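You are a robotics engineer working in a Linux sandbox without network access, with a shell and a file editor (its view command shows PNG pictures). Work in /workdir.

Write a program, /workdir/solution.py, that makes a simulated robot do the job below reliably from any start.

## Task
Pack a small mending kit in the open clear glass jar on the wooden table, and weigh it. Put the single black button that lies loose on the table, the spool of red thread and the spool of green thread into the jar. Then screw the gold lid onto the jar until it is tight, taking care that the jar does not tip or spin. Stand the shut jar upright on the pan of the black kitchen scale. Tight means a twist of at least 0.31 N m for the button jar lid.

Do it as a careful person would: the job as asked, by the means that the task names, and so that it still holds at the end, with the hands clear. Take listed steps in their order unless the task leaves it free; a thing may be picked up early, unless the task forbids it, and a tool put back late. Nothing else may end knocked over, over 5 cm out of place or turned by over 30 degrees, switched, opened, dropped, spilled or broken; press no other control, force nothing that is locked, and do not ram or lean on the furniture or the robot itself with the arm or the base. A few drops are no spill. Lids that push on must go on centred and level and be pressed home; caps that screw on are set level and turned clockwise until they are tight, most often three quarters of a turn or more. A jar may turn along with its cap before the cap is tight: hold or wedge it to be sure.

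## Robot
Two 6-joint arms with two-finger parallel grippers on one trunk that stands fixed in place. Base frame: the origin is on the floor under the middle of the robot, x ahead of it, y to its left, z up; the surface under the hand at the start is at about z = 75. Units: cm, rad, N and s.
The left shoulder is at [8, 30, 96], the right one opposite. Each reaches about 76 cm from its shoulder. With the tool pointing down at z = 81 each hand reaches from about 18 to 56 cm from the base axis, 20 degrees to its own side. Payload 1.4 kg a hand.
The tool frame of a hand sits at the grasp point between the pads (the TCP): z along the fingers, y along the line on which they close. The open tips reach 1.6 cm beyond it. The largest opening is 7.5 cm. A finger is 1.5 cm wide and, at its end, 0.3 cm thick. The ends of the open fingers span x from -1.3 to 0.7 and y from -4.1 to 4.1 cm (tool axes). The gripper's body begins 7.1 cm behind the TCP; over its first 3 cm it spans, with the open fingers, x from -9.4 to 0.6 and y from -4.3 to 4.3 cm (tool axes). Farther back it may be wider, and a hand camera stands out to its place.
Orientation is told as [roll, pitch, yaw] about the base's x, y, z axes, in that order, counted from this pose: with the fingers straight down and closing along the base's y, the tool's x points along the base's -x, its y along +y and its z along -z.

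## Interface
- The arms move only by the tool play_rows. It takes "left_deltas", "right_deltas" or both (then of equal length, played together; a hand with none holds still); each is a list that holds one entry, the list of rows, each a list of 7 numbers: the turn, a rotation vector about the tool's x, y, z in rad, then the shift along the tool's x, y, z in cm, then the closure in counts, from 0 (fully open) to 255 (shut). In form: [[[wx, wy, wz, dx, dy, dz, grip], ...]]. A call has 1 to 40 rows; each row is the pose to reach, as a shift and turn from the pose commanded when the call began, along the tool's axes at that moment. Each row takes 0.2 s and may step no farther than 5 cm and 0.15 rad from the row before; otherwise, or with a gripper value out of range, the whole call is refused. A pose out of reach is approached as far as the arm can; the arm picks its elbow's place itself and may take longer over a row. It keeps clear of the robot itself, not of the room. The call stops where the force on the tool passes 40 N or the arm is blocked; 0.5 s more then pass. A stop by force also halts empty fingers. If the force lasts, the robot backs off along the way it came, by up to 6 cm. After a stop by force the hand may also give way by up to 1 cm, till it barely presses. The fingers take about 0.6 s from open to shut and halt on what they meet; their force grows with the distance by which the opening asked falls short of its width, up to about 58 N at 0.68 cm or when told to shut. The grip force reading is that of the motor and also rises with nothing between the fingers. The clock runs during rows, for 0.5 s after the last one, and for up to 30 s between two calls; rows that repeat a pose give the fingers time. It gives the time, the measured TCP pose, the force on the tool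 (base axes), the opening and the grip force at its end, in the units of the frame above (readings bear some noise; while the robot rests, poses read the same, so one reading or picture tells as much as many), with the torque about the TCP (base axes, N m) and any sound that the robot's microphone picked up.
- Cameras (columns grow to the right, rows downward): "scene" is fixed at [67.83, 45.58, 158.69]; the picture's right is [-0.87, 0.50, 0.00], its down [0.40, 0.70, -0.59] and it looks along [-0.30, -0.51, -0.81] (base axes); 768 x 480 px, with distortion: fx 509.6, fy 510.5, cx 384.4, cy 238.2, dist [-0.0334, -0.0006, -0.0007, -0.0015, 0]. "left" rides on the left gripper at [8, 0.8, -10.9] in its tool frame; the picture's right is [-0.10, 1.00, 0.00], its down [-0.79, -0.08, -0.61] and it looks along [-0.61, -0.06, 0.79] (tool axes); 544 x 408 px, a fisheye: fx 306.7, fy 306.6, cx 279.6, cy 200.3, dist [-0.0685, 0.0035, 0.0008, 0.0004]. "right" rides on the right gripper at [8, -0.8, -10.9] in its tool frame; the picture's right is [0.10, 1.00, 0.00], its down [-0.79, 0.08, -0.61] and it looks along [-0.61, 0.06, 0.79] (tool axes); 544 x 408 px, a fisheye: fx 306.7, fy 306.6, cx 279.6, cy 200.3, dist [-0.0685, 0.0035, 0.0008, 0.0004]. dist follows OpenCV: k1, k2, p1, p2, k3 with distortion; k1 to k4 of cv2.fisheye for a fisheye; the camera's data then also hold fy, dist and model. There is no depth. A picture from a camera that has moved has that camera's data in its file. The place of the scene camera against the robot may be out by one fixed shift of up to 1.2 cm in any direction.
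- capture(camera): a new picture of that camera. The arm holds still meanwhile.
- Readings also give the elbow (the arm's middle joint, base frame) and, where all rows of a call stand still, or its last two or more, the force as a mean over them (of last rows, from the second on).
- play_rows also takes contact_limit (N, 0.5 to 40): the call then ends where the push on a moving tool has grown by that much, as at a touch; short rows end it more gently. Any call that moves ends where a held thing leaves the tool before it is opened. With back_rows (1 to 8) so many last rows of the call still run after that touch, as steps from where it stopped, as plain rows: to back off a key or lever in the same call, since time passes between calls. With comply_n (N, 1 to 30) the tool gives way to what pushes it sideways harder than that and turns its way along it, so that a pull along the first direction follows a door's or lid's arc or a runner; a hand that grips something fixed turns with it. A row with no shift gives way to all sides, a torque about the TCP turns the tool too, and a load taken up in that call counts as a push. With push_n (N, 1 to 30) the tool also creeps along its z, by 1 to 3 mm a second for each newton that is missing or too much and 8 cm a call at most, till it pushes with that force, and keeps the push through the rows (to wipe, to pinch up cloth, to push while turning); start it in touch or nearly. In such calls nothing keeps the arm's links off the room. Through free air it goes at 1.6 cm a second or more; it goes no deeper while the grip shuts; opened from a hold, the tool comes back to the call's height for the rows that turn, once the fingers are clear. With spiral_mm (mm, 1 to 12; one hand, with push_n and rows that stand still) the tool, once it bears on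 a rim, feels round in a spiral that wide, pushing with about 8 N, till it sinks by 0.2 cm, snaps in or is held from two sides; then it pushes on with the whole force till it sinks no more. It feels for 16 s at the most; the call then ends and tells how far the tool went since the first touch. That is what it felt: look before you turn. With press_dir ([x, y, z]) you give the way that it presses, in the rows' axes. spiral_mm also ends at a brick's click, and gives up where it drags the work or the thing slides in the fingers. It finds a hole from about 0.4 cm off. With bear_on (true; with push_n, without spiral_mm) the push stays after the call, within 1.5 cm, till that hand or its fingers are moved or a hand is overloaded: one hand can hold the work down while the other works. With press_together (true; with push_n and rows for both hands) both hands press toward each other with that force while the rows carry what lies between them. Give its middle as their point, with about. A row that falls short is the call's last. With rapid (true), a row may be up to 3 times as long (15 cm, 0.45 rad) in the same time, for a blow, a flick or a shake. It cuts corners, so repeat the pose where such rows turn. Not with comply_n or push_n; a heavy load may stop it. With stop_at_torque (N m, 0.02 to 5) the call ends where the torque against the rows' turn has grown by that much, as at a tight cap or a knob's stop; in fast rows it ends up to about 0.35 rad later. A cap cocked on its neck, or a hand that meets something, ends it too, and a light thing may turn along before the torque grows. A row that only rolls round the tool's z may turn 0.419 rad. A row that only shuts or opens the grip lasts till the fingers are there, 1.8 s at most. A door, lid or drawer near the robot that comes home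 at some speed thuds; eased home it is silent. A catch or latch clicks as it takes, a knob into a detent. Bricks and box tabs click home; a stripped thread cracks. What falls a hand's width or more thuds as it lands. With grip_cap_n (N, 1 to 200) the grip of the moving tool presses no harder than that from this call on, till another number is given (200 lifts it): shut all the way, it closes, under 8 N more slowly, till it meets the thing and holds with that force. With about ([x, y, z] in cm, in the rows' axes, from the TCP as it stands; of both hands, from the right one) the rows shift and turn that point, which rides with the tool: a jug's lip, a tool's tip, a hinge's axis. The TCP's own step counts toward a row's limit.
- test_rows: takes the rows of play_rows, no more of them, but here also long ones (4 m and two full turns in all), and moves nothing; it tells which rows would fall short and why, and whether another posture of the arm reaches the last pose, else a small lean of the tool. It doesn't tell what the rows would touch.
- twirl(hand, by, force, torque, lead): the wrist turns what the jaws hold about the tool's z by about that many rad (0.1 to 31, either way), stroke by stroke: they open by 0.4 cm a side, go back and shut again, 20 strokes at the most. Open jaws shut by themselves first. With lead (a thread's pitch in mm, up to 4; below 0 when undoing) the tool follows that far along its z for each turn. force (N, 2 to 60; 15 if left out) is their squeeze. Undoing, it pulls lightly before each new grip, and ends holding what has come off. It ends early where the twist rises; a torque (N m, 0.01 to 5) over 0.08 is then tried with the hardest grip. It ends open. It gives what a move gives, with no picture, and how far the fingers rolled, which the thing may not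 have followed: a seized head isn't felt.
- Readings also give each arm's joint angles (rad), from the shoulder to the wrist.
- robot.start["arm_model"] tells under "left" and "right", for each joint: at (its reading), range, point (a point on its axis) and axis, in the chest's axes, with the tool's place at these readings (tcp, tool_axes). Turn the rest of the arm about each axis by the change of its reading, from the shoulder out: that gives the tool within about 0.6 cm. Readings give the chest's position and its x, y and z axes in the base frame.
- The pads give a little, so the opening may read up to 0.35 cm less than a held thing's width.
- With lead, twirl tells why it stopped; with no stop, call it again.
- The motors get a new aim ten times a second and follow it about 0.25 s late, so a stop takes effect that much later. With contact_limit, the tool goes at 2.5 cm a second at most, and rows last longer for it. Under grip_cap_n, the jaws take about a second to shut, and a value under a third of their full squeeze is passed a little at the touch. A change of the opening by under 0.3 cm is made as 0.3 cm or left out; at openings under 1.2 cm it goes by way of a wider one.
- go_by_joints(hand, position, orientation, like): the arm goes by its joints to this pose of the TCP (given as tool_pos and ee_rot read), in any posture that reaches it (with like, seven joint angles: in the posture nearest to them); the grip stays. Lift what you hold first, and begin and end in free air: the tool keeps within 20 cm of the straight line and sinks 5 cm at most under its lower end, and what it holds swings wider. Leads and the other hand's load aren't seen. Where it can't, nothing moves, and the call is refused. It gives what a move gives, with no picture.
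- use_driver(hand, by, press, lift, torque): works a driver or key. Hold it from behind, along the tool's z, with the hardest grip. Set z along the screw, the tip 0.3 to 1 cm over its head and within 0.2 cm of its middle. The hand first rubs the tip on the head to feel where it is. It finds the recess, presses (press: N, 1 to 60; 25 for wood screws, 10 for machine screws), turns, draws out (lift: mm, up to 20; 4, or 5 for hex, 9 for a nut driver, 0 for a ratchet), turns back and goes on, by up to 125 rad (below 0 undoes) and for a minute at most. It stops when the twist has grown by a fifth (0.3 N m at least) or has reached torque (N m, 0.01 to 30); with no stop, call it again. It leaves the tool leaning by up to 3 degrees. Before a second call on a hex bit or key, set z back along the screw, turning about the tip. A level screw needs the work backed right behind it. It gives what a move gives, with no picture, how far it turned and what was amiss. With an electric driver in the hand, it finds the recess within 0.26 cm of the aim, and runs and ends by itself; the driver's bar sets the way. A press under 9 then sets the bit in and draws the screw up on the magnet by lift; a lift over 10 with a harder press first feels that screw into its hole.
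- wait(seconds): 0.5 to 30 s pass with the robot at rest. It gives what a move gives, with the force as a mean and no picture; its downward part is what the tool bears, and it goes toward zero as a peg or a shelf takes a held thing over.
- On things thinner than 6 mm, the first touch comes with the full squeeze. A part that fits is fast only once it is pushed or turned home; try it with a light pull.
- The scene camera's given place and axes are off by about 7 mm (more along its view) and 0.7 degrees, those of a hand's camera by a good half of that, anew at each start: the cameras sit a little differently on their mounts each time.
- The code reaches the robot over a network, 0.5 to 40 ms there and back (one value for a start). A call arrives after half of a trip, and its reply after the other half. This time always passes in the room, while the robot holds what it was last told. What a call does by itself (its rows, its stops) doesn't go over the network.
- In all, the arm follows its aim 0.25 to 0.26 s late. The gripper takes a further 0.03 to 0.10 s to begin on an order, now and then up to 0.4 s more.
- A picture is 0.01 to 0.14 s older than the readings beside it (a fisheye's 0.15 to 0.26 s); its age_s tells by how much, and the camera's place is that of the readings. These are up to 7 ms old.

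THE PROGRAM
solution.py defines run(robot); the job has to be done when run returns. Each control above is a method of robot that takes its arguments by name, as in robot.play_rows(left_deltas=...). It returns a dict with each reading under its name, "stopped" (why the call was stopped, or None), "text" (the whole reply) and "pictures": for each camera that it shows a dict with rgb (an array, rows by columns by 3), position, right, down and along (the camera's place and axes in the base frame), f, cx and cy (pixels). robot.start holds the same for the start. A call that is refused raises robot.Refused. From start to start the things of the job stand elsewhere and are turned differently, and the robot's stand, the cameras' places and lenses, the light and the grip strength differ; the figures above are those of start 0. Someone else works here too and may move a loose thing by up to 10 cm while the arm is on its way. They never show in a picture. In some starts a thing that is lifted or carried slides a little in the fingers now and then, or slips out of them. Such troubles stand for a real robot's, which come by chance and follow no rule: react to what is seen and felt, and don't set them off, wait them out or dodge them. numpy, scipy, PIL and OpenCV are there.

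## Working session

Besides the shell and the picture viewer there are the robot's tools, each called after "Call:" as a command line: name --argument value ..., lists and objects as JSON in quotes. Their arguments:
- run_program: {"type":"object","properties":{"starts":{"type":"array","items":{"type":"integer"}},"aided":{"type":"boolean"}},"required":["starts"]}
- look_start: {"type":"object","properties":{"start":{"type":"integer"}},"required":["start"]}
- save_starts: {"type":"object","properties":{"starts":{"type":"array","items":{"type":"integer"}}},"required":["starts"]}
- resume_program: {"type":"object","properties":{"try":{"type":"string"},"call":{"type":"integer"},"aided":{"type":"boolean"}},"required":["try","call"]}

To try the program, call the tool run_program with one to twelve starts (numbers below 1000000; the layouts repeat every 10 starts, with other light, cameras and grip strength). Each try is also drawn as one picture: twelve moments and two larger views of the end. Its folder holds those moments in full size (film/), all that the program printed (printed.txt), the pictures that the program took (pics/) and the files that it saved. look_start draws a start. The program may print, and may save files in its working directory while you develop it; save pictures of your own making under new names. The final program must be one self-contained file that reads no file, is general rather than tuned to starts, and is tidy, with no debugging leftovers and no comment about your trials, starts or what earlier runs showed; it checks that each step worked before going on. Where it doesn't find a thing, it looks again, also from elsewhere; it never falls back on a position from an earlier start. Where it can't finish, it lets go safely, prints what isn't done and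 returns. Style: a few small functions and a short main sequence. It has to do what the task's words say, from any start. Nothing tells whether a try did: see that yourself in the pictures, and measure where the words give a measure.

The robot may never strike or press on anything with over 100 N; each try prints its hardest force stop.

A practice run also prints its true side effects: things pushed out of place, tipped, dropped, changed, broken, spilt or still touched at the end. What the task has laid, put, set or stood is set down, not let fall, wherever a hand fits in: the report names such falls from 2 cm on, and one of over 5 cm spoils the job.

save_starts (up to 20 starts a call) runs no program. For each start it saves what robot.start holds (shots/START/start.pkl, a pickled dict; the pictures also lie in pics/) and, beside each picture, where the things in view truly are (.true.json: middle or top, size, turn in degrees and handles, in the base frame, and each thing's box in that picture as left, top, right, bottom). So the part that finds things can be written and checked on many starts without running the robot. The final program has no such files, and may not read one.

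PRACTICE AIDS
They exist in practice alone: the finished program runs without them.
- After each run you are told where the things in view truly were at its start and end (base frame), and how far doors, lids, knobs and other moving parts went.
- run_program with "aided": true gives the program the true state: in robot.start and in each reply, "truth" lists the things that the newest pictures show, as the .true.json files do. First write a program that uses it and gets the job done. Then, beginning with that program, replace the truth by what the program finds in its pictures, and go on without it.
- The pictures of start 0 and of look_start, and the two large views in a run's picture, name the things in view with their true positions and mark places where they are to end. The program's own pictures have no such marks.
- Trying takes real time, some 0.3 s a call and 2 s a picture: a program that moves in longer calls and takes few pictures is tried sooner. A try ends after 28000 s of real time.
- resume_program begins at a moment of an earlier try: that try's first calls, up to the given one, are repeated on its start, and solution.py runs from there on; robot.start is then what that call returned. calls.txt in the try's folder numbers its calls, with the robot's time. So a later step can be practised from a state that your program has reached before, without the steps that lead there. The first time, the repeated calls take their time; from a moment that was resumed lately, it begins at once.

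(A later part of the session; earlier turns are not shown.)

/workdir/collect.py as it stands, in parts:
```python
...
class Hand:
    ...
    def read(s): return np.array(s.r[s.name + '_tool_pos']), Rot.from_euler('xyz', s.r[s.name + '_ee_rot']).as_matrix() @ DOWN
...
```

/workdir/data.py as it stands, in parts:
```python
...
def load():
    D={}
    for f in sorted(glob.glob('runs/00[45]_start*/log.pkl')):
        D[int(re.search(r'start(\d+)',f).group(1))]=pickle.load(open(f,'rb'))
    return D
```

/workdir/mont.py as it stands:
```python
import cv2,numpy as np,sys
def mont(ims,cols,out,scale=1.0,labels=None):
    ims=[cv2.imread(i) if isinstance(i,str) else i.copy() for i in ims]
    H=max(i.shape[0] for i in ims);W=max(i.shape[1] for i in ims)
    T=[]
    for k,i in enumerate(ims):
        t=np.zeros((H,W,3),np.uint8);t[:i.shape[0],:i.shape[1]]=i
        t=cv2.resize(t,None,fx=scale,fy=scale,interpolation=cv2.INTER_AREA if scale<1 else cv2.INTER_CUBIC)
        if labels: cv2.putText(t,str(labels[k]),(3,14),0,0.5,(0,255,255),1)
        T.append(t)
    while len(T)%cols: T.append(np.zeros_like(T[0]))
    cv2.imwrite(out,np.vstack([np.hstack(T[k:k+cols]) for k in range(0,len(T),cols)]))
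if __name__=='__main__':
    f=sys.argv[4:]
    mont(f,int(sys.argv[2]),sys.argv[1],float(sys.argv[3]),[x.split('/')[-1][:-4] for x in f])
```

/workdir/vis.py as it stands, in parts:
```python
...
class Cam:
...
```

View /workdir/v/a.png

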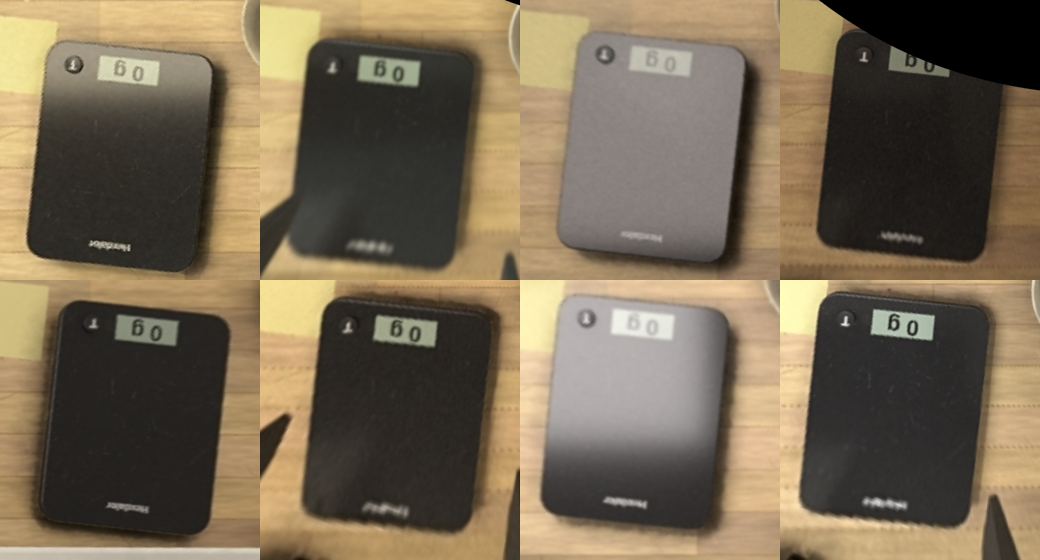

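```bash
mkdir -p /workdir/src; cd /workdir; cat > src/a_head.py <<'E'
"""Packs the button and the two spools into the jar, screws the lid on and stands the jar on the scale.

The arms' readings are off by centimetres and degrees, so every picture from a hand is matched to
the grain of the table as the scene camera sees it. That tells where the hand truly is, and things
are then found in the pictures by their known shapes. Lengths are in cm and angles in degrees.
"""
import cv2
import numpy as np
from scipy.optimize import minimize
from scipy.spatial.transform import Rotation

TABLE = 75.0
UP = np.array([0.0, 0.0, 1.0])
RING_RADIUS, RING_HEIGHT = 2.845, 8.2  # the gold collar under the jar's neck
JAR_RADIUS, JAR_HEIGHT = 3.6, 9.8
LID_RADIUS, LID_HEIGHT = 3.05, 1.5
SPOOL_RADIUS, SPOOL_HEIGHT = 1.4, 4.3
SCALE_HEIGHT = 1.8


class Failed(Exception):
    """A step could not be done."""


def flat(heading):
    """The level unit vector, or vectors, of a heading."""
    angle = np.radians(heading)
    return np.stack([np.cos(angle), np.sin(angle), 0 * angle], -1)


def circle(count):
    return flat(np.arange(count) * 360 / count)


def unit(vectors):
    return vectors / np.linalg.norm(vectors, axis=-1, keepdims=True)


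def turn(vector):
    return Rotation.from_rotvec(vector).as_matrix()


def grid(centre, reach, step):
    """Points on a level square about the centre."""
    ticks = np.arange(-reach, reach + 1e-6, step)
    return centre + np.stack(np.meshgrid(ticks, ticks, [0.0], indexing="ij"), -1)[:, :, 0]


def blur(image, sigma):
    return cv2.GaussianBlur(image, (0, 0), sigma)


def ramp(value, zero, one):
    return np.clip((value - zero) / (one - zero), 0, 1)


E
cat > src/b_view.py <<'E'
# ---------------------------------------------------------------- pictures

class View:
    """A picture and its camera. Colours are brightness, warmth and greenness, counted from the wood's."""

    def __init__(self, picture, position=None, axes=None):
        self.picture = picture
        self.position = np.array(picture["position"], float) if position is None else position
        self.axes = camera_axes(picture) if axes is None else axes
        red, green, blue = blur(np.log(picture["rgb"].astype(np.float32) + 4), 0.6).transpose(2, 0, 1)
        self.image = np.dstack([(red + green + blue) / 3, red - blue, green - (red + blue) / 2])
        table = self.colours(grid(np.array([40.0, 0.0, TABLE]), 24, 0.5)).reshape(-1, 3)
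        table = table[(table[:, 0] > 3.4) & (table[:, 1] > 0.25)]
        self.image -= np.median(table, 0) if len(table) > 50 else np.array([4.9, 0.65, 0.07], np.float32)
        wood = (abs(blur(self.image, 0.8)) < [0.6, 0.22, 0.07]).all(-1).astype(np.float32)
        self.wood = np.dstack([self.image[..., 0], cv2.erode(wood, np.ones((5, 5)), borderValue=0)])

    def colours(self, points, image=None):
        """What the picture shows at these points; NaN outside it."""
        pixels = project(self.picture, (points - self.position) @ self.axes).astype(np.float32)
        pixels = pixels.reshape(len(points), -1, 2)
        found = cv2.remap(self.image if image is None else image, pixels, None, cv2.INTER_LINEAR,
                          borderValue=(np.nan,) * 3)
        return found.reshape(points.shape[:-1] + (-1,))

    def grain(self, points):
        """The wood's fine pattern on a grid of table points, and where bare wood is seen."""
        seen = np.nan_to_num(self.colours(points, self.wood))
        bare = (seen[..., 1] > 0.99).astype(np.float32)

        def smooth(values, sigma):
            return blur(values * bare, sigma) / (blur(bare, sigma) + 1e-6)

        band = smooth(seen[..., 0], 1) - smooth(seen[..., 0], 4)
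        return bare * band / np.sqrt(smooth(band ** 2, 8) + 0.005 ** 2), bare

    def register(self, scene):
        """Moves this camera till its grain lies on the scene camera's; tells whether that worked."""
        middle = self.position + self.axes[:, 2] * 20 * np.sqrt(1 + self.axes[2, 2])
        middle[2] = TABLE
        points = grid(middle, 24, 0.3)
        fit = cv2.matchTemplate(np.pad(scene.grain(points)[0], 17), self.grain(points)[0], cv2.TM_CCORR)
        self.position = self.position + 0.3 * np.append(np.array(np.unravel_index(fit.argmax(), fit.shape)) - 17, 0)
        for step in (0.5, 0.28, 0.16):
            points = grid(middle, 24, step)
            wanted, known = scene.grain(points)
            for _ in range(10):
                seen, bare = self.grain(points)
                both = cv2.erode(bare * known, np.ones((3, 3)))
                use = both > 0
                if use.sum() * step ** 2 < 100:
                    return False
                weight = 1 / (0.15 + blur((seen - wanted) ** 2 * both, 3) / (blur(both, 3) + 1e-6))[use] ** 2
                rays = points[use] - self.position
                slope = np.stack(np.gradient((seen + wanted) / 2, step), -1)[use]
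                slope = np.column_stack([slope, -(slope * rays[:, :2]).sum(1) / rays[:, 2]])
                jacobian = np.hstack([slope, np.cross(rays, slope)])
                normal = (jacobian.T * weight) @ jacobian + np.diag([10] * 3 + [4000] * 3)
                change = 1.5 * np.linalg.solve(normal, jacobian.T @ (weight * (seen - wanted)[use]))
                self.position, self.axes = self.position + change[:3], turn(change[3:]) @ self.axes
        self.match = np.corrcoef(seen[use], wanted[use])[0, 1]
        return self.match > 0.55


def camera_axes(picture):
    return Rotation.from_matrix(np.column_stack([picture[key] for key in ("right", "down", "along")])).as_matrix()


def project(picture, points):
    """The pixels of points that are given in the camera's own axes."""
    k, across = picture["dist"], points[..., :2]
    if picture["model"] == "fisheye":
        radius = np.linalg.norm(across, axis=-1, keepdims=True) + 1e-9
        angle = np.arctan2(radius, points[..., 2:])
        across = across / radius * angle * np.polyval([k[3], k[2], k[1], k[0], 1], angle ** 2)
    else:
        across = across / np.maximum(points[..., 2:], 1e-3)
        square = np.minimum((across ** 2).sum(-1, keepdims=True), 2)
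        skew = np.array([k[3], k[2]])
        across = across * (np.polyval([k[4], k[1], k[0], 1], square) + 2 * (across @ skew)[..., None]) + square * skew
    return across * [picture["f"], picture["fy"]] + [picture["cx"], picture["cy"]]


def camera_mount(pictures, mount, axes):
    """Where a hand's camera truly sits in the tool frame, from the open fingertips in its pictures."""
    tips = np.array([[0.58, -3.88, 1.1], [0.58, 3.88, 1.1]])
    light = np.max([picture["rgb"].mean(-1) for picture in pictures], 0)
    seen = []
    for column, row in np.round(project(pictures[0], (tips - mount) @ axes)).astype(int):
        patch = cv2.resize(light[row - 25:row + 45, column - 30:column + 30], None, fx=5, fy=5,
                           interpolation=cv2.INTER_CUBIC)
        dark = (patch < np.percentile(patch, [5, 60]).mean()).astype(np.uint8)
        _, labels, stats, _ = cv2.connectedComponentsWithStats(dark)
        rows, columns = np.nonzero(labels == 1 + stats[1:, cv2.CC_STAT_AREA].argmax())
        end = rows < rows.min() + 25
        seen.append([column - 30.4 + columns[end].mean() / 5, row - 25.4 + rows[end].mean() / 5])
    fit = minimize(lambda place: ((project(pictures[0], (tips - place) @ axes) - seen) ** 2).sum(), mount)
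    return fit.x if fit.fun < 16 and np.linalg.norm(fit.x - mount) < 2.2 else None


E
cat > src/c_find.py <<'E'
# ---------------------------------------------------------------- finding things
# A score tells for each of many places, from 0 to 1, how much the thing seems to be there.

def contrast(colours):
    return np.linalg.norm(colours * [1, 1, 4], axis=-1)


def mean(values):
    """The mean over a thing's sample points; those outside the picture count as nothing."""
    return np.nan_to_num(values).reshape(len(values), -1).mean(1)


def around(view, places, radius, count=24):
    return view.colours(places[:, None] + radius * circle(count))


def neutral(colours):
    """How surely a colour is white, grey or black."""
    return ramp(abs(colours[..., 1] + 0.65), 0.5, 0.35) * ramp(abs(colours[..., 2] + 0.05), 0.22, 0.14)


def button_score(view, places, _heading):
    inside, outside = around(view, places, 0.75, 16), around(view, places, 1.4, 16)
    step = outside - inside
    core = mean(neutral(around(view, places, 0.35, 8)))
    return core * mean(np.tanh(step[..., 0] + step[..., 1]).clip(0) * neutral(inside) * ramp(outside[..., 0], -1.1, -0.7))


def ring_score(view, places, _heading):
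    width = max(0.3, np.linalg.norm(view.position - places[0]) * 2.5 / view.picture["f"])
    inner, ring, outer = (around(view, places, RING_RADIUS + shift, 48) for shift in (-width, 0, width))
    return mean(np.tanh((contrast(ring - (inner + outer) / 2) - contrast(inner - outer) / 2) / 0.35).clip(-0.2))


def lid_score(view, places, _heading):
    core, inside, outside = (around(view, places, radius, 48) for radius in (2.1, LID_RADIUS - 0.35, LID_RADIUS + 0.25))
    gold = np.maximum(ramp(core[..., 2], 0.01, 0.06), ramp(core[..., 0], 0.2, 0.35))
    return mean(gold) * mean(np.tanh((contrast(inside - outside) - contrast(inside - core)) / 0.3).clip(0))


def spool_score(thread):
    """The score of a spool with such thread: upright if the heading is None, else lying along it."""
    def score(view, places, heading):
        axis = UP if heading is None else flat(heading)
        sight = unit(view.position - places)
        side = unit(np.cross(axis, sight))
        frame = np.stack([np.broadcast_to(axis, side.shape) * np.sign(sight @ axis + 1e-9)[:, None],
                          side, np.cross(side, axis)], 1)

        def at(points):
            return view.colours(places[:, None] + np.array(points) @ frame)

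        band = thread(at([(a, 1.2 * np.sin(b), 1.2 * np.cos(b)) for a in (-1.4, -0.5, 0.4) for b in (-0.7, 0, 0.7)]))
        beside = thread(at([(a, b, 0) for a in (-1.2, 0, 1.2) for b in (-1.65, 1.65)] + [(-2.5, 0, 1.4)]))
        face, past = (at([(2.13, *(radius * way[:2])) for way in circle(16)]) for radius in (1.05, 1.65))
        white = neutral(face) * ramp(face[..., 0], -0.9, -0.5)
        edge = mean(np.tanh(contrast(face - past) / 0.5) * white)
        return mean(band) * (1 - mean(beside)) * (0.3 + 0.7 * edge)
    return score


def red_thread(colours):
    return ramp(colours[..., 2], -0.25, -0.45) * ramp(colours[..., 1], 0.1, 0.4)


def green_thread(colours):
    return ramp(colours[..., 2], 0.2, 0.35) * ramp(colours[..., 1], -0.95, -0.7)


def scale_score(view, places, heading):
    """The place is the middle of the scale's top; the heading leads from its display to its pan."""
    def at(points):
        return view.colours(places[:, None] + np.array(points) @ flat(np.array([heading, heading + 90])))

    def outline(length, width):
        return at([(a * length, b) for a in (-1, 1) for b in (-6, -4, 4, 6)]
                  + [(a, b * width) for a in (-8, -4, 0, 4, 8) for b in (-1, 1)])

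    inside, outside = outline(10.4, 7.9), outline(11.8, 9.3)
    display = at([(-8.6, b) for b in (-2.4, -1.8, 1.8, 2.4)]) - at([(-6.2, b) for b in (-2.4, -1.8, 1.8, 2.4)])
    edge = mean(neutral(inside) * np.tanh((outside - inside)[..., 1] / 0.4).clip(0))
    return edge * (0.6 + 0.4 * mean(ramp(display[..., 0], 0.05, 0.25)))


class Thing:
    """Something to look for. Its poses are pairs of a heading and the height of its place over the table."""

    def __init__(self, name, score, least, step, poses):
        self.name, self.score, self.least, self.step, self.poses = name, score, least, step, poses
        self.place = self.heading = None

    def best(self, view, centre, reach):
        """The best score near the centre, with its place and heading."""
        found = []
        for heading, height in self.poses:
            places = grid(np.append(centre[:2], TABLE + height), reach, self.step).reshape(-1, 3)
            scores = np.concatenate([self.score(view, part, heading) for part in np.array_split(places, 1 + len(places) // 4000)])
            found += [(scores[index], places[index], heading) for index in scores.argsort()[-4:]]
        found = sorted(found, key=lambda entry: -entry[0])[:6]
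        return max((self.refine(view, place, heading) for _, place, heading in found), key=lambda entry: entry[0])

    def refine(self, view, place, heading):
        for step in self.step * np.array([1 / 3, 1 / 9, 1 / 27]):
            places = grid(place, 3 * step, step).reshape(-1, 3)
            headings = [None] if heading is None else heading + np.array([0, -1, 1]) * 15 * step / self.step
            scores = np.array([self.score(view, places, other) for other in headings])
            row, column = np.unravel_index(scores.argmax(), scores.shape)
            place, heading = places[column], headings[row]
        return scores.max(), place, heading

    def find(self, view, centre, reach):
        """Looks for the thing about the centre and notes where it is; tells whether it was seen."""
        score, place, heading = self.best(view, centre, reach)
        if score >= self.least:
            self.place, self.heading = place, heading
        return score >= self.least


def spool(colour, thread):
    poses = [(None, SPOOL_HEIGHT / 2)] + [(heading, SPOOL_RADIUS) for heading in np.arange(0.0, 180, 30)]
    return Thing(f"the spool of {colour} thread", spool_score(thread), 0.45, 0.5, poses)


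def things():
    return dict(button=Thing("the button", button_score, 0.4, 0.35, [(None, 0.35)]),
                red=spool("red", red_thread), green=spool("green", green_thread),
                jar=Thing("the jar", ring_score, 0.25, 0.25, [(None, RING_HEIGHT)]),
                lid=Thing("the lid", lid_score, 0.3, 0.35, [(None, LID_HEIGHT - 0.05)]),
                scale=Thing("the scale", scale_score, 0.5, 1.2, [(heading, SCALE_HEIGHT) for heading in np.arange(0.0, 360, 15)]))


E
cat > ev.py <<'E'
import sys,time
exec(''.join(open(f'src/{f}.py').read() for f in('a_head','b_view','c_find')))
import pickle,glob,re,json
np.set_printoptions(suppress=True,linewidth=200,precision=2)
NAME=dict(button='button',red='thread spool',green='thread spool',jar='button jar',lid='button jar lid',scale='kitchen scale pan')
def tl(T): return T['things'] if isinstance(T,dict) else T
def err(k,place,heading,T):
    if k=='scale': place=place+1.8*flat(heading)
    o=[np.array(t.get('centre',t.get('top')))[:2] for t in T if t['name']==NAME[k] and not(k=='button' and t['centre'][2]>75.5)]
    return min([np.linalg.norm(place[:2]-x) for x in o]+[99])
if __name__=='__main__':
  keys=sys.argv[1].split(',')
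  for f in sorted(glob.glob('runs/00[45]_start*/log.pkl')):
    L=pickle.load(open(f,'rb')); s=re.search(r'start(\d+)',f).group(1); T=sum([tl(l['truth']) for l in L],[])
    sc=View(L[0]['pic']); o=[];t0=time.time()
    for k in keys:
        th=things()[k]; c,r=(np.array([68,8,0.]),20) if k=='scale' else (np.array([38,-6,0.]),34)
        a,p,h=th.best(sc,c,r); e=err(k,p,h,T)
        # best false peak: blank the thing out
        v=View(L[0]['pic']); uv=project(v.picture,(p-v.position)@v.axes); cv2.circle(v.image,tuple(uv.astype(int)),dict(scale=90,jar=28,lid=26).get(k,12),(0,0,0),-1)
        b,p2,_=th.best(v,c,r)
        o.append(f"{k} {a:.2f}/{b:.2f} e{e:.1f}{'' if h is None else ' h%.0f'%h}")
    print(s,' | '.join(o),round(time.time()-t0,1))
E
python3 ev.py button,red,green,jar,lid,scale 2>&1 | tail -20
```

```text
1 button 0.37/0.16 e40.0 | red 0.27/0.23 e25.4 h23 | green 0.47/0.15 e0.1 | jar 0.56/0.40 e0.2 | lid 0.82/0.25 e0.5 | scale 0.68/0.17 e0.1 h-6 6.7
0 button 0.40/0.32 e38.8 | red 0.36/0.23 e1.8 | green 0.61/0.12 e1.8 | jar 0.52/0.35 e1.9 | lid 0.97/0.32 e1.8 | scale 0.66/0.21 e1.5 h-6 6.9
11 button 0.40/0.39 e1.0 | red 0.66/0.23 e0.7 | green 0.81/0.18 e0.8 | jar 0.88/0.35 e1.3 | lid 0.90/0.28 e1.8 | scale 0.61/0.20 e1.9 h-6 6.5
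16 button 0.38/0.29 e38.8 | red 0.34/0.23 e2.1 | green 0.72/0.13 e2.2 | jar 0.48/0.44 e1.9 | lid 0.81/0.31 e2.1 | scale 0.69/0.18 e1.8 h-7 6.8
18 button 0.42/0.51 e11.9 | red 0.25/0.23 e31.5 h127 | green 0.07/0.05 e41.3 | jar 0.42/0.25 e1.0 | lid 0.86/0.33 e0.7 | scale 0.77/0.19 e0.6 h-5 6.7
19 button 0.38/0.33 e34.4 | red 0.30/0.24 e51.8 | green 0.55/0.01 e4.2 | jar 0.33/0.26 e18.0 | lid 0.44/0.24 e2.5 | scale 0.68/0.13 e2.1 h-6 6.7
2 button 0.47/0.32 e38.2 | red 0.46/0.29 e0.8 | green 0.45/0.05 e0.8 | jar 0.47/0.31 e0.7 | lid 0.82/0.30 e1.4 | scale 0.73/0.14 e1.0 h-7 6.5
3 button 0.39/0.25 e36.3 | red 0.33/0.29 e0.3 | green 0.43/0.09 e0.3 | jar 0.38/0.36 e0.2 | lid 0.81/0.27 e0.8 | scale 0.73/0.24 e0.7 h-6 6.6
4 button 0.53/0.38 e35.4 | red 0.30/0.30 e23.8 h23 | green 0.51/0.15 e0.6 | jar 0.40/0.38 e0.6 | lid 0.78/0.26 e0.3 | scale 0.69/0.18 e0.6 h-6 7.1
5 button 0.36/0.35 e36.9 | red 0.32/0.17 e2.0 | green 0.50/0.07 e2.3 | jar 0.36/0.19 e1.6 | lid 0.77/0.34 e1.6 | scale 0.68/0.10 e1.5 h-7 6.7
7 button 0.41/0.38 e0.8 | red 0.65/0.36 e1.2 | green 0.82/0.22 e1.4 | jar 0.71/0.24 e1.4 | lid 0.82/0.29 e1.2 | scale 0.78/0.09 e0.7 h-7 6.7
```

```bash
cd /workdir; cat > ev2.py <<'E'
from ev import *
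from mont import mont
REG=pickle.load(open('reg.pkl','rb'))
keys=sys.argv[1].split(','); R={k:[] for k in keys}
for f in sorted(glob.glob('runs/00[45]_start*/log.pkl')):
    L=pickle.load(open(f,'rb')); s=int(re.search(r'start(\d+)',f).group(1)); T=sum([tl(l['truth']) for l in L],[])
    for i,l in enumerate(L):
        if l['cam']=='scene' or REG[s,i][2]<0.6 or l['tag'] not in sys.argv[2].split(','): continue
        v=View(l['pic'],*REG[s,i][:2])
        for k in keys:
            th=things()[k]; c,r=(np.array([68,8,0.]),20) if k=='scale' else (np.array([38,-6,0.]),34)
            a,p,h=th.best(v,c,r); e=err(k,p,h,T); uv=project(v.picture,(p-v.position)@v.axes)
            u,w=np.clip(uv.astype(int),45,[498,362]); im=l['pic']['rgb'][w-45:w+45,u-45:u+45,::-1].copy(); cv2.circle(im,tuple((uv-[u-45,w-45]).astype(int)),2,(255,0,255),-1)
            R[k].append((a,e<4.3,s,i,h,im,np.linalg.norm(p-v.position)))
ims=[];lab=[]
for k in keys:
    t=sorted([r for r in R[k] if r[1]],key=lambda r:r[0]); f=sorted([r for r in R[k] if not r[1]],key=lambda r:-r[0])
    print(k,'true',np.percentile([r[0] for r in t],[0,10,25,50,75,100]),len(t),'lying',sum(r[4] is not None for r in t),'false',np.array([r[0] for r in f[:6]]),len(f))
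    z=(0,0,0,0,0,np.zeros((90,90,3),'uint8'),0)
    for r in (t+[z]*6)[:6]+(f+[z]*6)[:6]: ims.append(r[5]); lab.append(f'{r[0]:.2f} {r[2]}/{r[3]} {r[6]:.0f}')
mont(ims,12,'v/a.png',1.4,lab)
E
time python3 ev2.py button,red,green,jar,lid,scale 'survey,lid,scale,button' 2>&1 | tail -20
```

```text
button true [0.38 0.41 0.49 0.69 0.78 0.87] 23 lying 0 false [0.42 0.41 0.38 0.37 0.37 0.36] 43
red true [0.11 0.32 0.36 0.47 0.58 0.76] 39 lying 3 false [0.42 0.41 0.37 0.34 0.32 0.3 ] 27
green true [0.05 0.19 0.39 0.5  0.57 0.83] 33 lying 3 false [0.11 0.1  0.1  0.1  0.08 0.07] 33
jar true [0.23 0.34 0.44 0.57 0.72 0.89] 55 lying 0 false [0.23 0.22 0.21 0.2  0.19 0.19] 11
lid true [0.41 0.67 0.76 0.81 0.86 0.9 ] 50 lying 0 false [0.58 0.47 0.45 0.44 0.42 0.35] 16
scale true [0.21 0.26 0.32 0.4  0.58 0.77] 60 lying 60 false [0.3  0.23 0.22 0.21 0.21 0.2 ] 6
real	4m24.389s
user	3m55.932s
sys	0m29.003s
```

View /workdir/v/a.png

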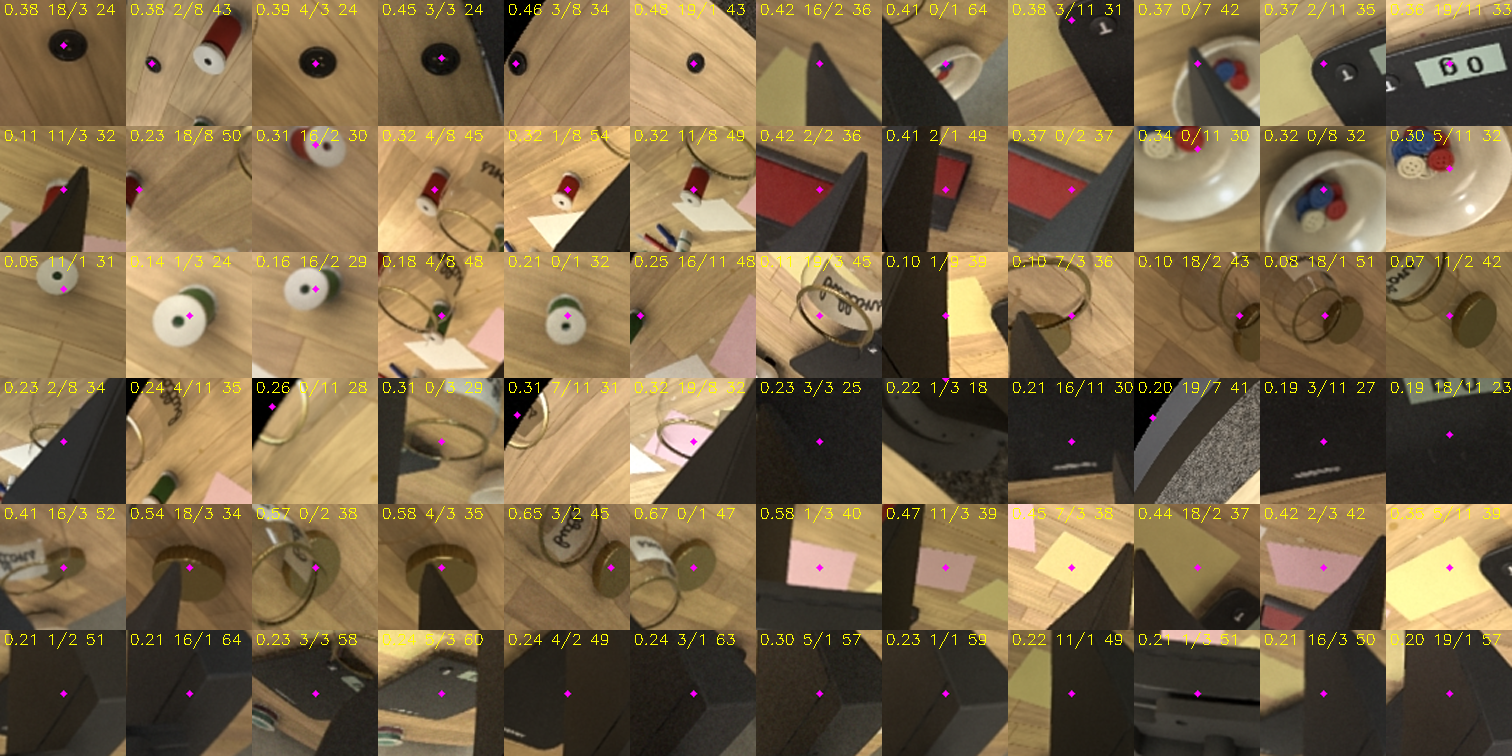

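```bash
cd /workdir; cat > ev3.py <<'E'
from ev import *
REG=pickle.load(open('reg.pkl','rb'))
S={}
def add(k,v): S.setdefault(k,[]).append(np.nanmean(v.reshape(-1,3),0))
for f in sorted(glob.glob('runs/00[45]_start*/log.pkl')):
    L=pickle.load(open(f,'rb')); s=int(re.search(r'start(\d+)',f).group(1)); T=sum([tl(l['truth']) for l in L],[])
    sc=View(L[0]['pic'])
    for i,l in enumerate(L):
        if l['tag'] not in('button','thread spool','lid'): continue
        v=View(l['pic'],*REG[s,i][:2]); p=np.array(l['r'][l['cam']+'_tool_pos'])
        ks={'button':['button'],'lid':['lid'],'thread spool':['red','green']}[l['tag']]
        th=things(); 
        for k in ks: th[k].poses=th[k].poses[:1]
        (a,c,h),k=max(((th[k].best(v,p,4.5),k) for k in ks),key=lambda x:x[0][0])
        for n,w in(('hand',v),('scene',sc)):
            if k=='button': add(n+' button',around(w,c[None],0.6)); add(n+' button out',around(w,c[None],1.5))
            elif k=='lid': add(n+' lid',around(w,c[None],2.0))
            else:
                add(n+' flange',around(w,c[None]+[0,0,2.13],0.95)); d=w.position-c; d[2]=0; add(n+' '+k,w.colours(c[None,None]+unit(d)*1.2-[0,0,.4]))
for k in sorted(S): print(k,len(S[k]),'min',np.nanmin(S[k],0),'med',np.nanmedian(S[k],0),'max',np.nanmax(S[k],0))
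E
python3 ev3.py
```

```text
hand button 11 min [-1.59 -0.41 -0.08] med [-1.41 -0.35 -0.06] max [-1.27 -0.26 -0.04]
hand button out 11 min [-0.25 -0.04 -0.02] med [ 0.01  0.01 -0.01] max [0.15 0.05 0.02]
hand flange 22 min [ 0.18 -0.46 -0.07] med [ 0.31 -0.39 -0.06] max [ 0.39 -0.37 -0.04]
hand green 11 min [-1.12 -0.41  0.33] med [-0.96 -0.17  0.51] max [-0.82 -0.07  0.54]
hand lid 11 min [-0.49  0.1   0.09] med [-0.44  0.13  0.1 ] max [-0.32  0.17  0.1 ]
hand red 11 min [-0.92  0.77 -0.47] med [-0.83  0.83 -0.41] max [-0.76  0.96 -0.35]
scene button 11 min [-1.68 -0.28 -0.06] med [-1.05 -0.19 -0.03] max [-0.28  0.04 -0.  ]
scene button out 11 min [-1.73 -0.28 -0.03] med [-0.11 -0.02 -0.02] max [-0.02  0.02  0.01]
scene flange 22 min [-1.59 -0.41 -0.07] med [ 0.23 -0.3  -0.04] max [ 0.34 -0.26 -0.03]
scene green 11 min [-1.7  -0.27 -0.05] med [-1.45 -0.01  0.5 ] max [-1.17  0.18  0.55]
scene lid 11 min [-0.79 -0.48 -0.08] med [ 0.28 -0.03  0.07] max [0.38 0.16 0.1 ]
scene red 11 min [-1.6  -0.35 -0.47] med [-1.43  1.06 -0.44] max [-1.11  1.16 -0.06]
```

```bash
cd /workdir; python3 - <<'E'
from vis import *
np.set_printoptions(suppress=True,precision=1)
def C(s): return Cam(pickle.load(open(f'shots/{s}/start.pkl','rb'))['pictures']['scene'])
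def tri(obs):
    A=np.zeros((3,3));b=np.zeros(3)
    for s,uv in obs:
        c=C(s);d=c.rays(np.array([uv],float))[0];M=np.eye(3)-np.outer(d,d);A+=M;b+=M@c.p
    return np.linalg.solve(A,b)
print('front-left top',tri([(0,(645,385)),(1,(1386-768,271)),(2,(711,808-480)),(4,(602,255))]))
print('front-right top',tri([(0,(379,68)),(1,(1103-768,82)),(2,(349,581-480)),(4,(298,92))]))
print('front-right bottom',tri([(0,(381,85)),(1,(1104-768,99)),(2,(351,600-480)),(4,(299,106))]))
E
python3 - <<'E'
s=open('/workdir/src/c_find.py').read()
a=s.index('def neutral'); b=s.index('def spool_score')
s=s[:a]+'''def closed(values):
    """The mean over the weaker half of an outline, so that an open one counts little."""
    return np.sort(np.nan_to_num(values), axis=1)[:, :values.shape[1] // 2].mean(1)


def neutral(colours):
    """How surely a colour is white, grey or black."""
    return ramp(abs(colours[..., 1] + 0.3), 0.38, 0.22) * ramp(abs(colours[..., 2] + 0.05), 0.16, 0.08)


def gold(colours):
    """How surely a colour is gold, or its glare."""
    return np.maximum(ramp(colours[..., 2], 0.0, 0.05) * ramp(colours[..., 1], -0.3, -0.1), ramp(colours[..., 0], 0.15, 0.3))


def button_score(view, places, _heading):
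    core, inside, outside = (around(view, places, radius, 16) for radius in (0.4, 0.8, 1.4))
    step = outside - inside
    edge = np.tanh(step[..., 0] + step[..., 1]).clip(0) * ramp(outside[..., 0], -1.0, -0.6)
    return closed(edge) * mean(neutral(core) * ramp(core[..., 0], 0.1, -0.2))


def ring_score(view, places, _heading):
    width = max(0.3, np.linalg.norm(view.position - places.mean(0)) * 2.5 / view.picture["f"])
    inner, ring, outer = (around(view, places, RING_RADIUS + shift, 48) for shift in (-width, 0, width))
    ridge = contrast(ring - (inner + outer) / 2) - contrast(inner - outer) / 2
    return mean(np.tanh(ridge / 0.35).clip(-0.2) * ramp(np.maximum(inner, outer)[..., 0], -1.1, -0.7))


def lid_score(view, places, _heading):
    core, inside, outside = (around(view, places, radius, 48) for radius in (2.1, LID_RADIUS - 0.35, LID_RADIUS + 0.25))
    edge = np.tanh((contrast(inside - outside) - contrast(inside - core)) / 0.4).clip(0)
    return mean(gold(core)) * (closed(edge) + mean(edge)) / 2


'''+s[b:]
s=s.replace("ramp(colours[..., 2], -0.25, -0.45) * ramp(colours[..., 1], 0.1, 0.4)","ramp(colours[..., 2], -0.15, -0.3) * ramp(colours[..., 1], 0.3, 0.6)")
s=s.replace("ramp(colours[..., 2], 0.2, 0.35) * ramp(colours[..., 1], -0.95, -0.7)","ramp(colours[..., 2], 0.18, 0.32) * ramp(colours[..., 1], -0.7, -0.5)")
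s=s.replace("white = neutral(face) * ramp(face[..., 0], -0.9, -0.5)","white = neutral(face) * ramp(face[..., 0], -0.7, -0.3)")
s=s.replace("return mean(band) * (1 - mean(beside)) * (0.3 + 0.7 * edge)","return np.sqrt(mean(band)) * (1 - mean(beside)) * (0.15 + 0.85 * edge)")
s=s.replace("for a in (-1.4, -0.5, 0.4) for b in (-0.7, 0, 0.7)","for a in (-1.5, -0.7, 0.1) for b in (-0.7, 0, 0.7)")
open('/workdir/src/c_find.py','w').write(s)
s=open('/workdir/src/b_view.py').read()
s=s.replace('''    def colours(self, points, image=None):''','''    def hide(self, parts):
        """Blanks what lies behind these convex parts, each given by points on it."""
        hidden = np.zeros(self.image.shape[:2], np.uint8)
        for points in parts:
            pixels = project(self.picture, (points - self.position) @ self.axes)
            cv2.fillConvexPoly(hidden, cv2.convexHull(pixels.astype(np.int32)), 1)
        self.image[cv2.dilate(hidden, np.ones((5, 5))) > 0] = np.nan

    def colours(self, points, image=None):''')
open('/workdir/src/b_view.py','w').write(s)
E
cat > src/d_shape.py <<'E'
# ---------------------------------------------------------------- the hands

def block(xs, ys, zs):
    return np.stack(np.meshgrid(*(np.linspace(low, high, 2 + int(high - low)) for low, high in (xs, ys, zs))), -1).reshape(-1, 3)


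def gripper_parts(width):
    """Points on the two fingers, on their rail and on the camera, in the tool frame."""
    finger = []
    for z in np.linspace(1.6, -6, 12):
        back = np.interp(z, [-5.1, -4.3, -2.9, -0.8, 1.6], [-9.4, -7, -5, -3, -0.8])
        finger.append(block((back, 0.7), (width / 2, width / 2 + min(2.4, 0.8 - 0.32 * z)), (z, z)))
    finger = np.vstack(finger)
    return finger, finger * [1, -1, 1], block((-9.4, 0.3), (-4.6, 4.6), (-10, -6)), block((7, 9.8), (-2, 2), (-12.8, -10))


def aim(heading, tilt):
    """Tool axes that close level and lean the fingers from straight down toward the heading.

    The camera is then under the hand; with the heading turned round and a tilt below 0 it is on top.
    """
    return Rotation.from_euler("ZY", [heading, 180 - tilt], degrees=True).as_matrix()


E
python3 - <<'E'
s=open('/workdir/ev.py').read().replace("'c_find')","'c_find','d_shape')")
s=s.replace("if __name__","""def handview(l,reg):
    v=View(l['pic'],*reg[:2]); r=l['r'];h=l['cam']; p=np.array(r[h+'_tool_pos']); R=Rotation.from_euler('xyz',r[h+'_ee_rot']).as_matrix()@aim(0,0)
    dR=v.axes@camera_axes(l['pic']).T; p=v.position+dR@(p-l['pic']['position']); v.hide([x@(dR@R).T+p for x in gripper_parts(7.5)[:3]]); return v
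if __name__""")
open('/workdir/ev.py','w').write(s)
s=open('/workdir/ev2.py').read().replace("View(l['pic'],*REG[s,i][:2])","handview(l,REG[s,i])")
open('/workdir/ev2.py','w').write(s)
E
(python3 ev.py button,red,green,jar,lid,scale > o1.txt 2>&1 &) ; python3 ev2.py button,red,green,jar,lid 'survey,button' 2>&1 | tail; cat o1.txt
```

```text
front-left top [22.9 43.6 88.6]
front-right top [ 18.3 -40.7  86.9]
front-right bottom [ 16.8 -42.7  80.5]
button true [0.18 0.73 0.79 0.87 0.91 0.94] 33 lying 0 false [0.27 0.26 0.26 0.22 0.19 0.18] 11
red true [0.17 0.4  0.47 0.59 0.72 0.81] 33 lying 1 false [0.4  0.28 0.27 0.26 0.24 0.23] 11
green true [0.22 0.43 0.51 0.59 0.69 0.77] 25 lying 0 false [0.28 0.22 0.2  0.2  0.19 0.19] 19
jar true [0.18 0.37 0.45 0.57 0.74 0.89] 39 lying 0 false [0.19 0.18 0.13 0.12 0.1 ] 5
lid true [0.19 0.38 0.56 0.66 0.71 0.78] 39 lying 0 false [0.18 0.18 0.16 0.15 0.14] 5
1 button 0.61/0.28 e0.5 | red 0.60/0.20 e0.3 | green 0.58/0.23 e0.5 | jar 0.56/0.40 e0.2 | lid 0.71/0.13 e0.5 | scale 0.70/0.19 e0.1 h-6 9.4
0 button 0.34/0.33 e2.0 | red 0.61/0.21 e1.8 | green 0.64/0.22 e1.8 | jar 0.52/0.35 e1.9 | lid 0.90/0.14 e1.8 | scale 0.69/0.23 e1.5 h-6 7.7
11 button 0.86/0.14 e1.2 | red 0.77/0.29 e0.7 | green 0.74/0.31 e0.8 | jar 0.88/0.33 e1.3 | lid 0.78/0.16 e1.8 | scale 0.67/0.20 e1.8 h-6 9.2
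16 button 0.64/0.32 e2.1 | red 0.60/0.28 e2.0 | green 0.70/0.23 e2.3 | jar 0.48/0.44 e1.9 | lid 0.63/0.14 e2.1 | scale 0.69/0.20 e1.8 h-7 8.6
18 button 0.18/0.13 e45.3 | red 0.22/0.18 e31.4 h4 | green 0.17/0.16 e32.6 h2 | jar 0.40/0.27 e1.0 | lid 0.70/0.14 e0.8 | scale 0.77/0.23 e0.6 h-5 8.0
19 button 0.43/0.22 e2.9 | red 0.56/0.35 e3.3 | green 0.66/0.06 e3.9 | jar 0.33/0.26 e18.0 | lid 0.43/0.10 e2.5 | scale 0.69/0.17 e2.1 h-6 8.9
2 button 0.73/0.28 e1.0 | red 0.61/0.19 e1.0 | green 0.56/0.14 e0.8 | jar 0.47/0.31 e0.7 | lid 0.65/0.14 e1.4 | scale 0.73/0.31 e1.0 h-7 8.8
3 button 0.65/0.24 e0.6 | red 0.54/0.19 e0.2 | green 0.50/0.14 e0.3 | jar 0.38/0.36 e0.2 | lid 0.63/0.12 e0.8 | scale 0.73/0.28 e0.7 h-6 8.0
4 button 0.51/0.26 e0.4 | red 0.57/0.21 e0.4 | green 0.58/0.26 e0.4 | jar 0.40/0.38 e0.6 | lid 0.65/0.18 e0.3 | scale 0.69/0.21 e0.5 h-6 9.4
5 button 0.65/0.14 e2.2 | red 0.57/0.13 e2.1 | green 0.60/0.13 e2.3 | jar 0.36/0.14 e1.6 | lid 0.58/0.16 e1.6 | scale 0.70/0.16 e1.4 h-7 9.6
7 button 0.86/0.13 e1.0 | red 0.72/0.38 e1.2 | green 0.75/0.39 e1.4 | jar 0.71/0.23 e1.4 | lid 0.65/0.23 e1.2 | scale 0.78/0.12 e0.7 h-7 8.4
```

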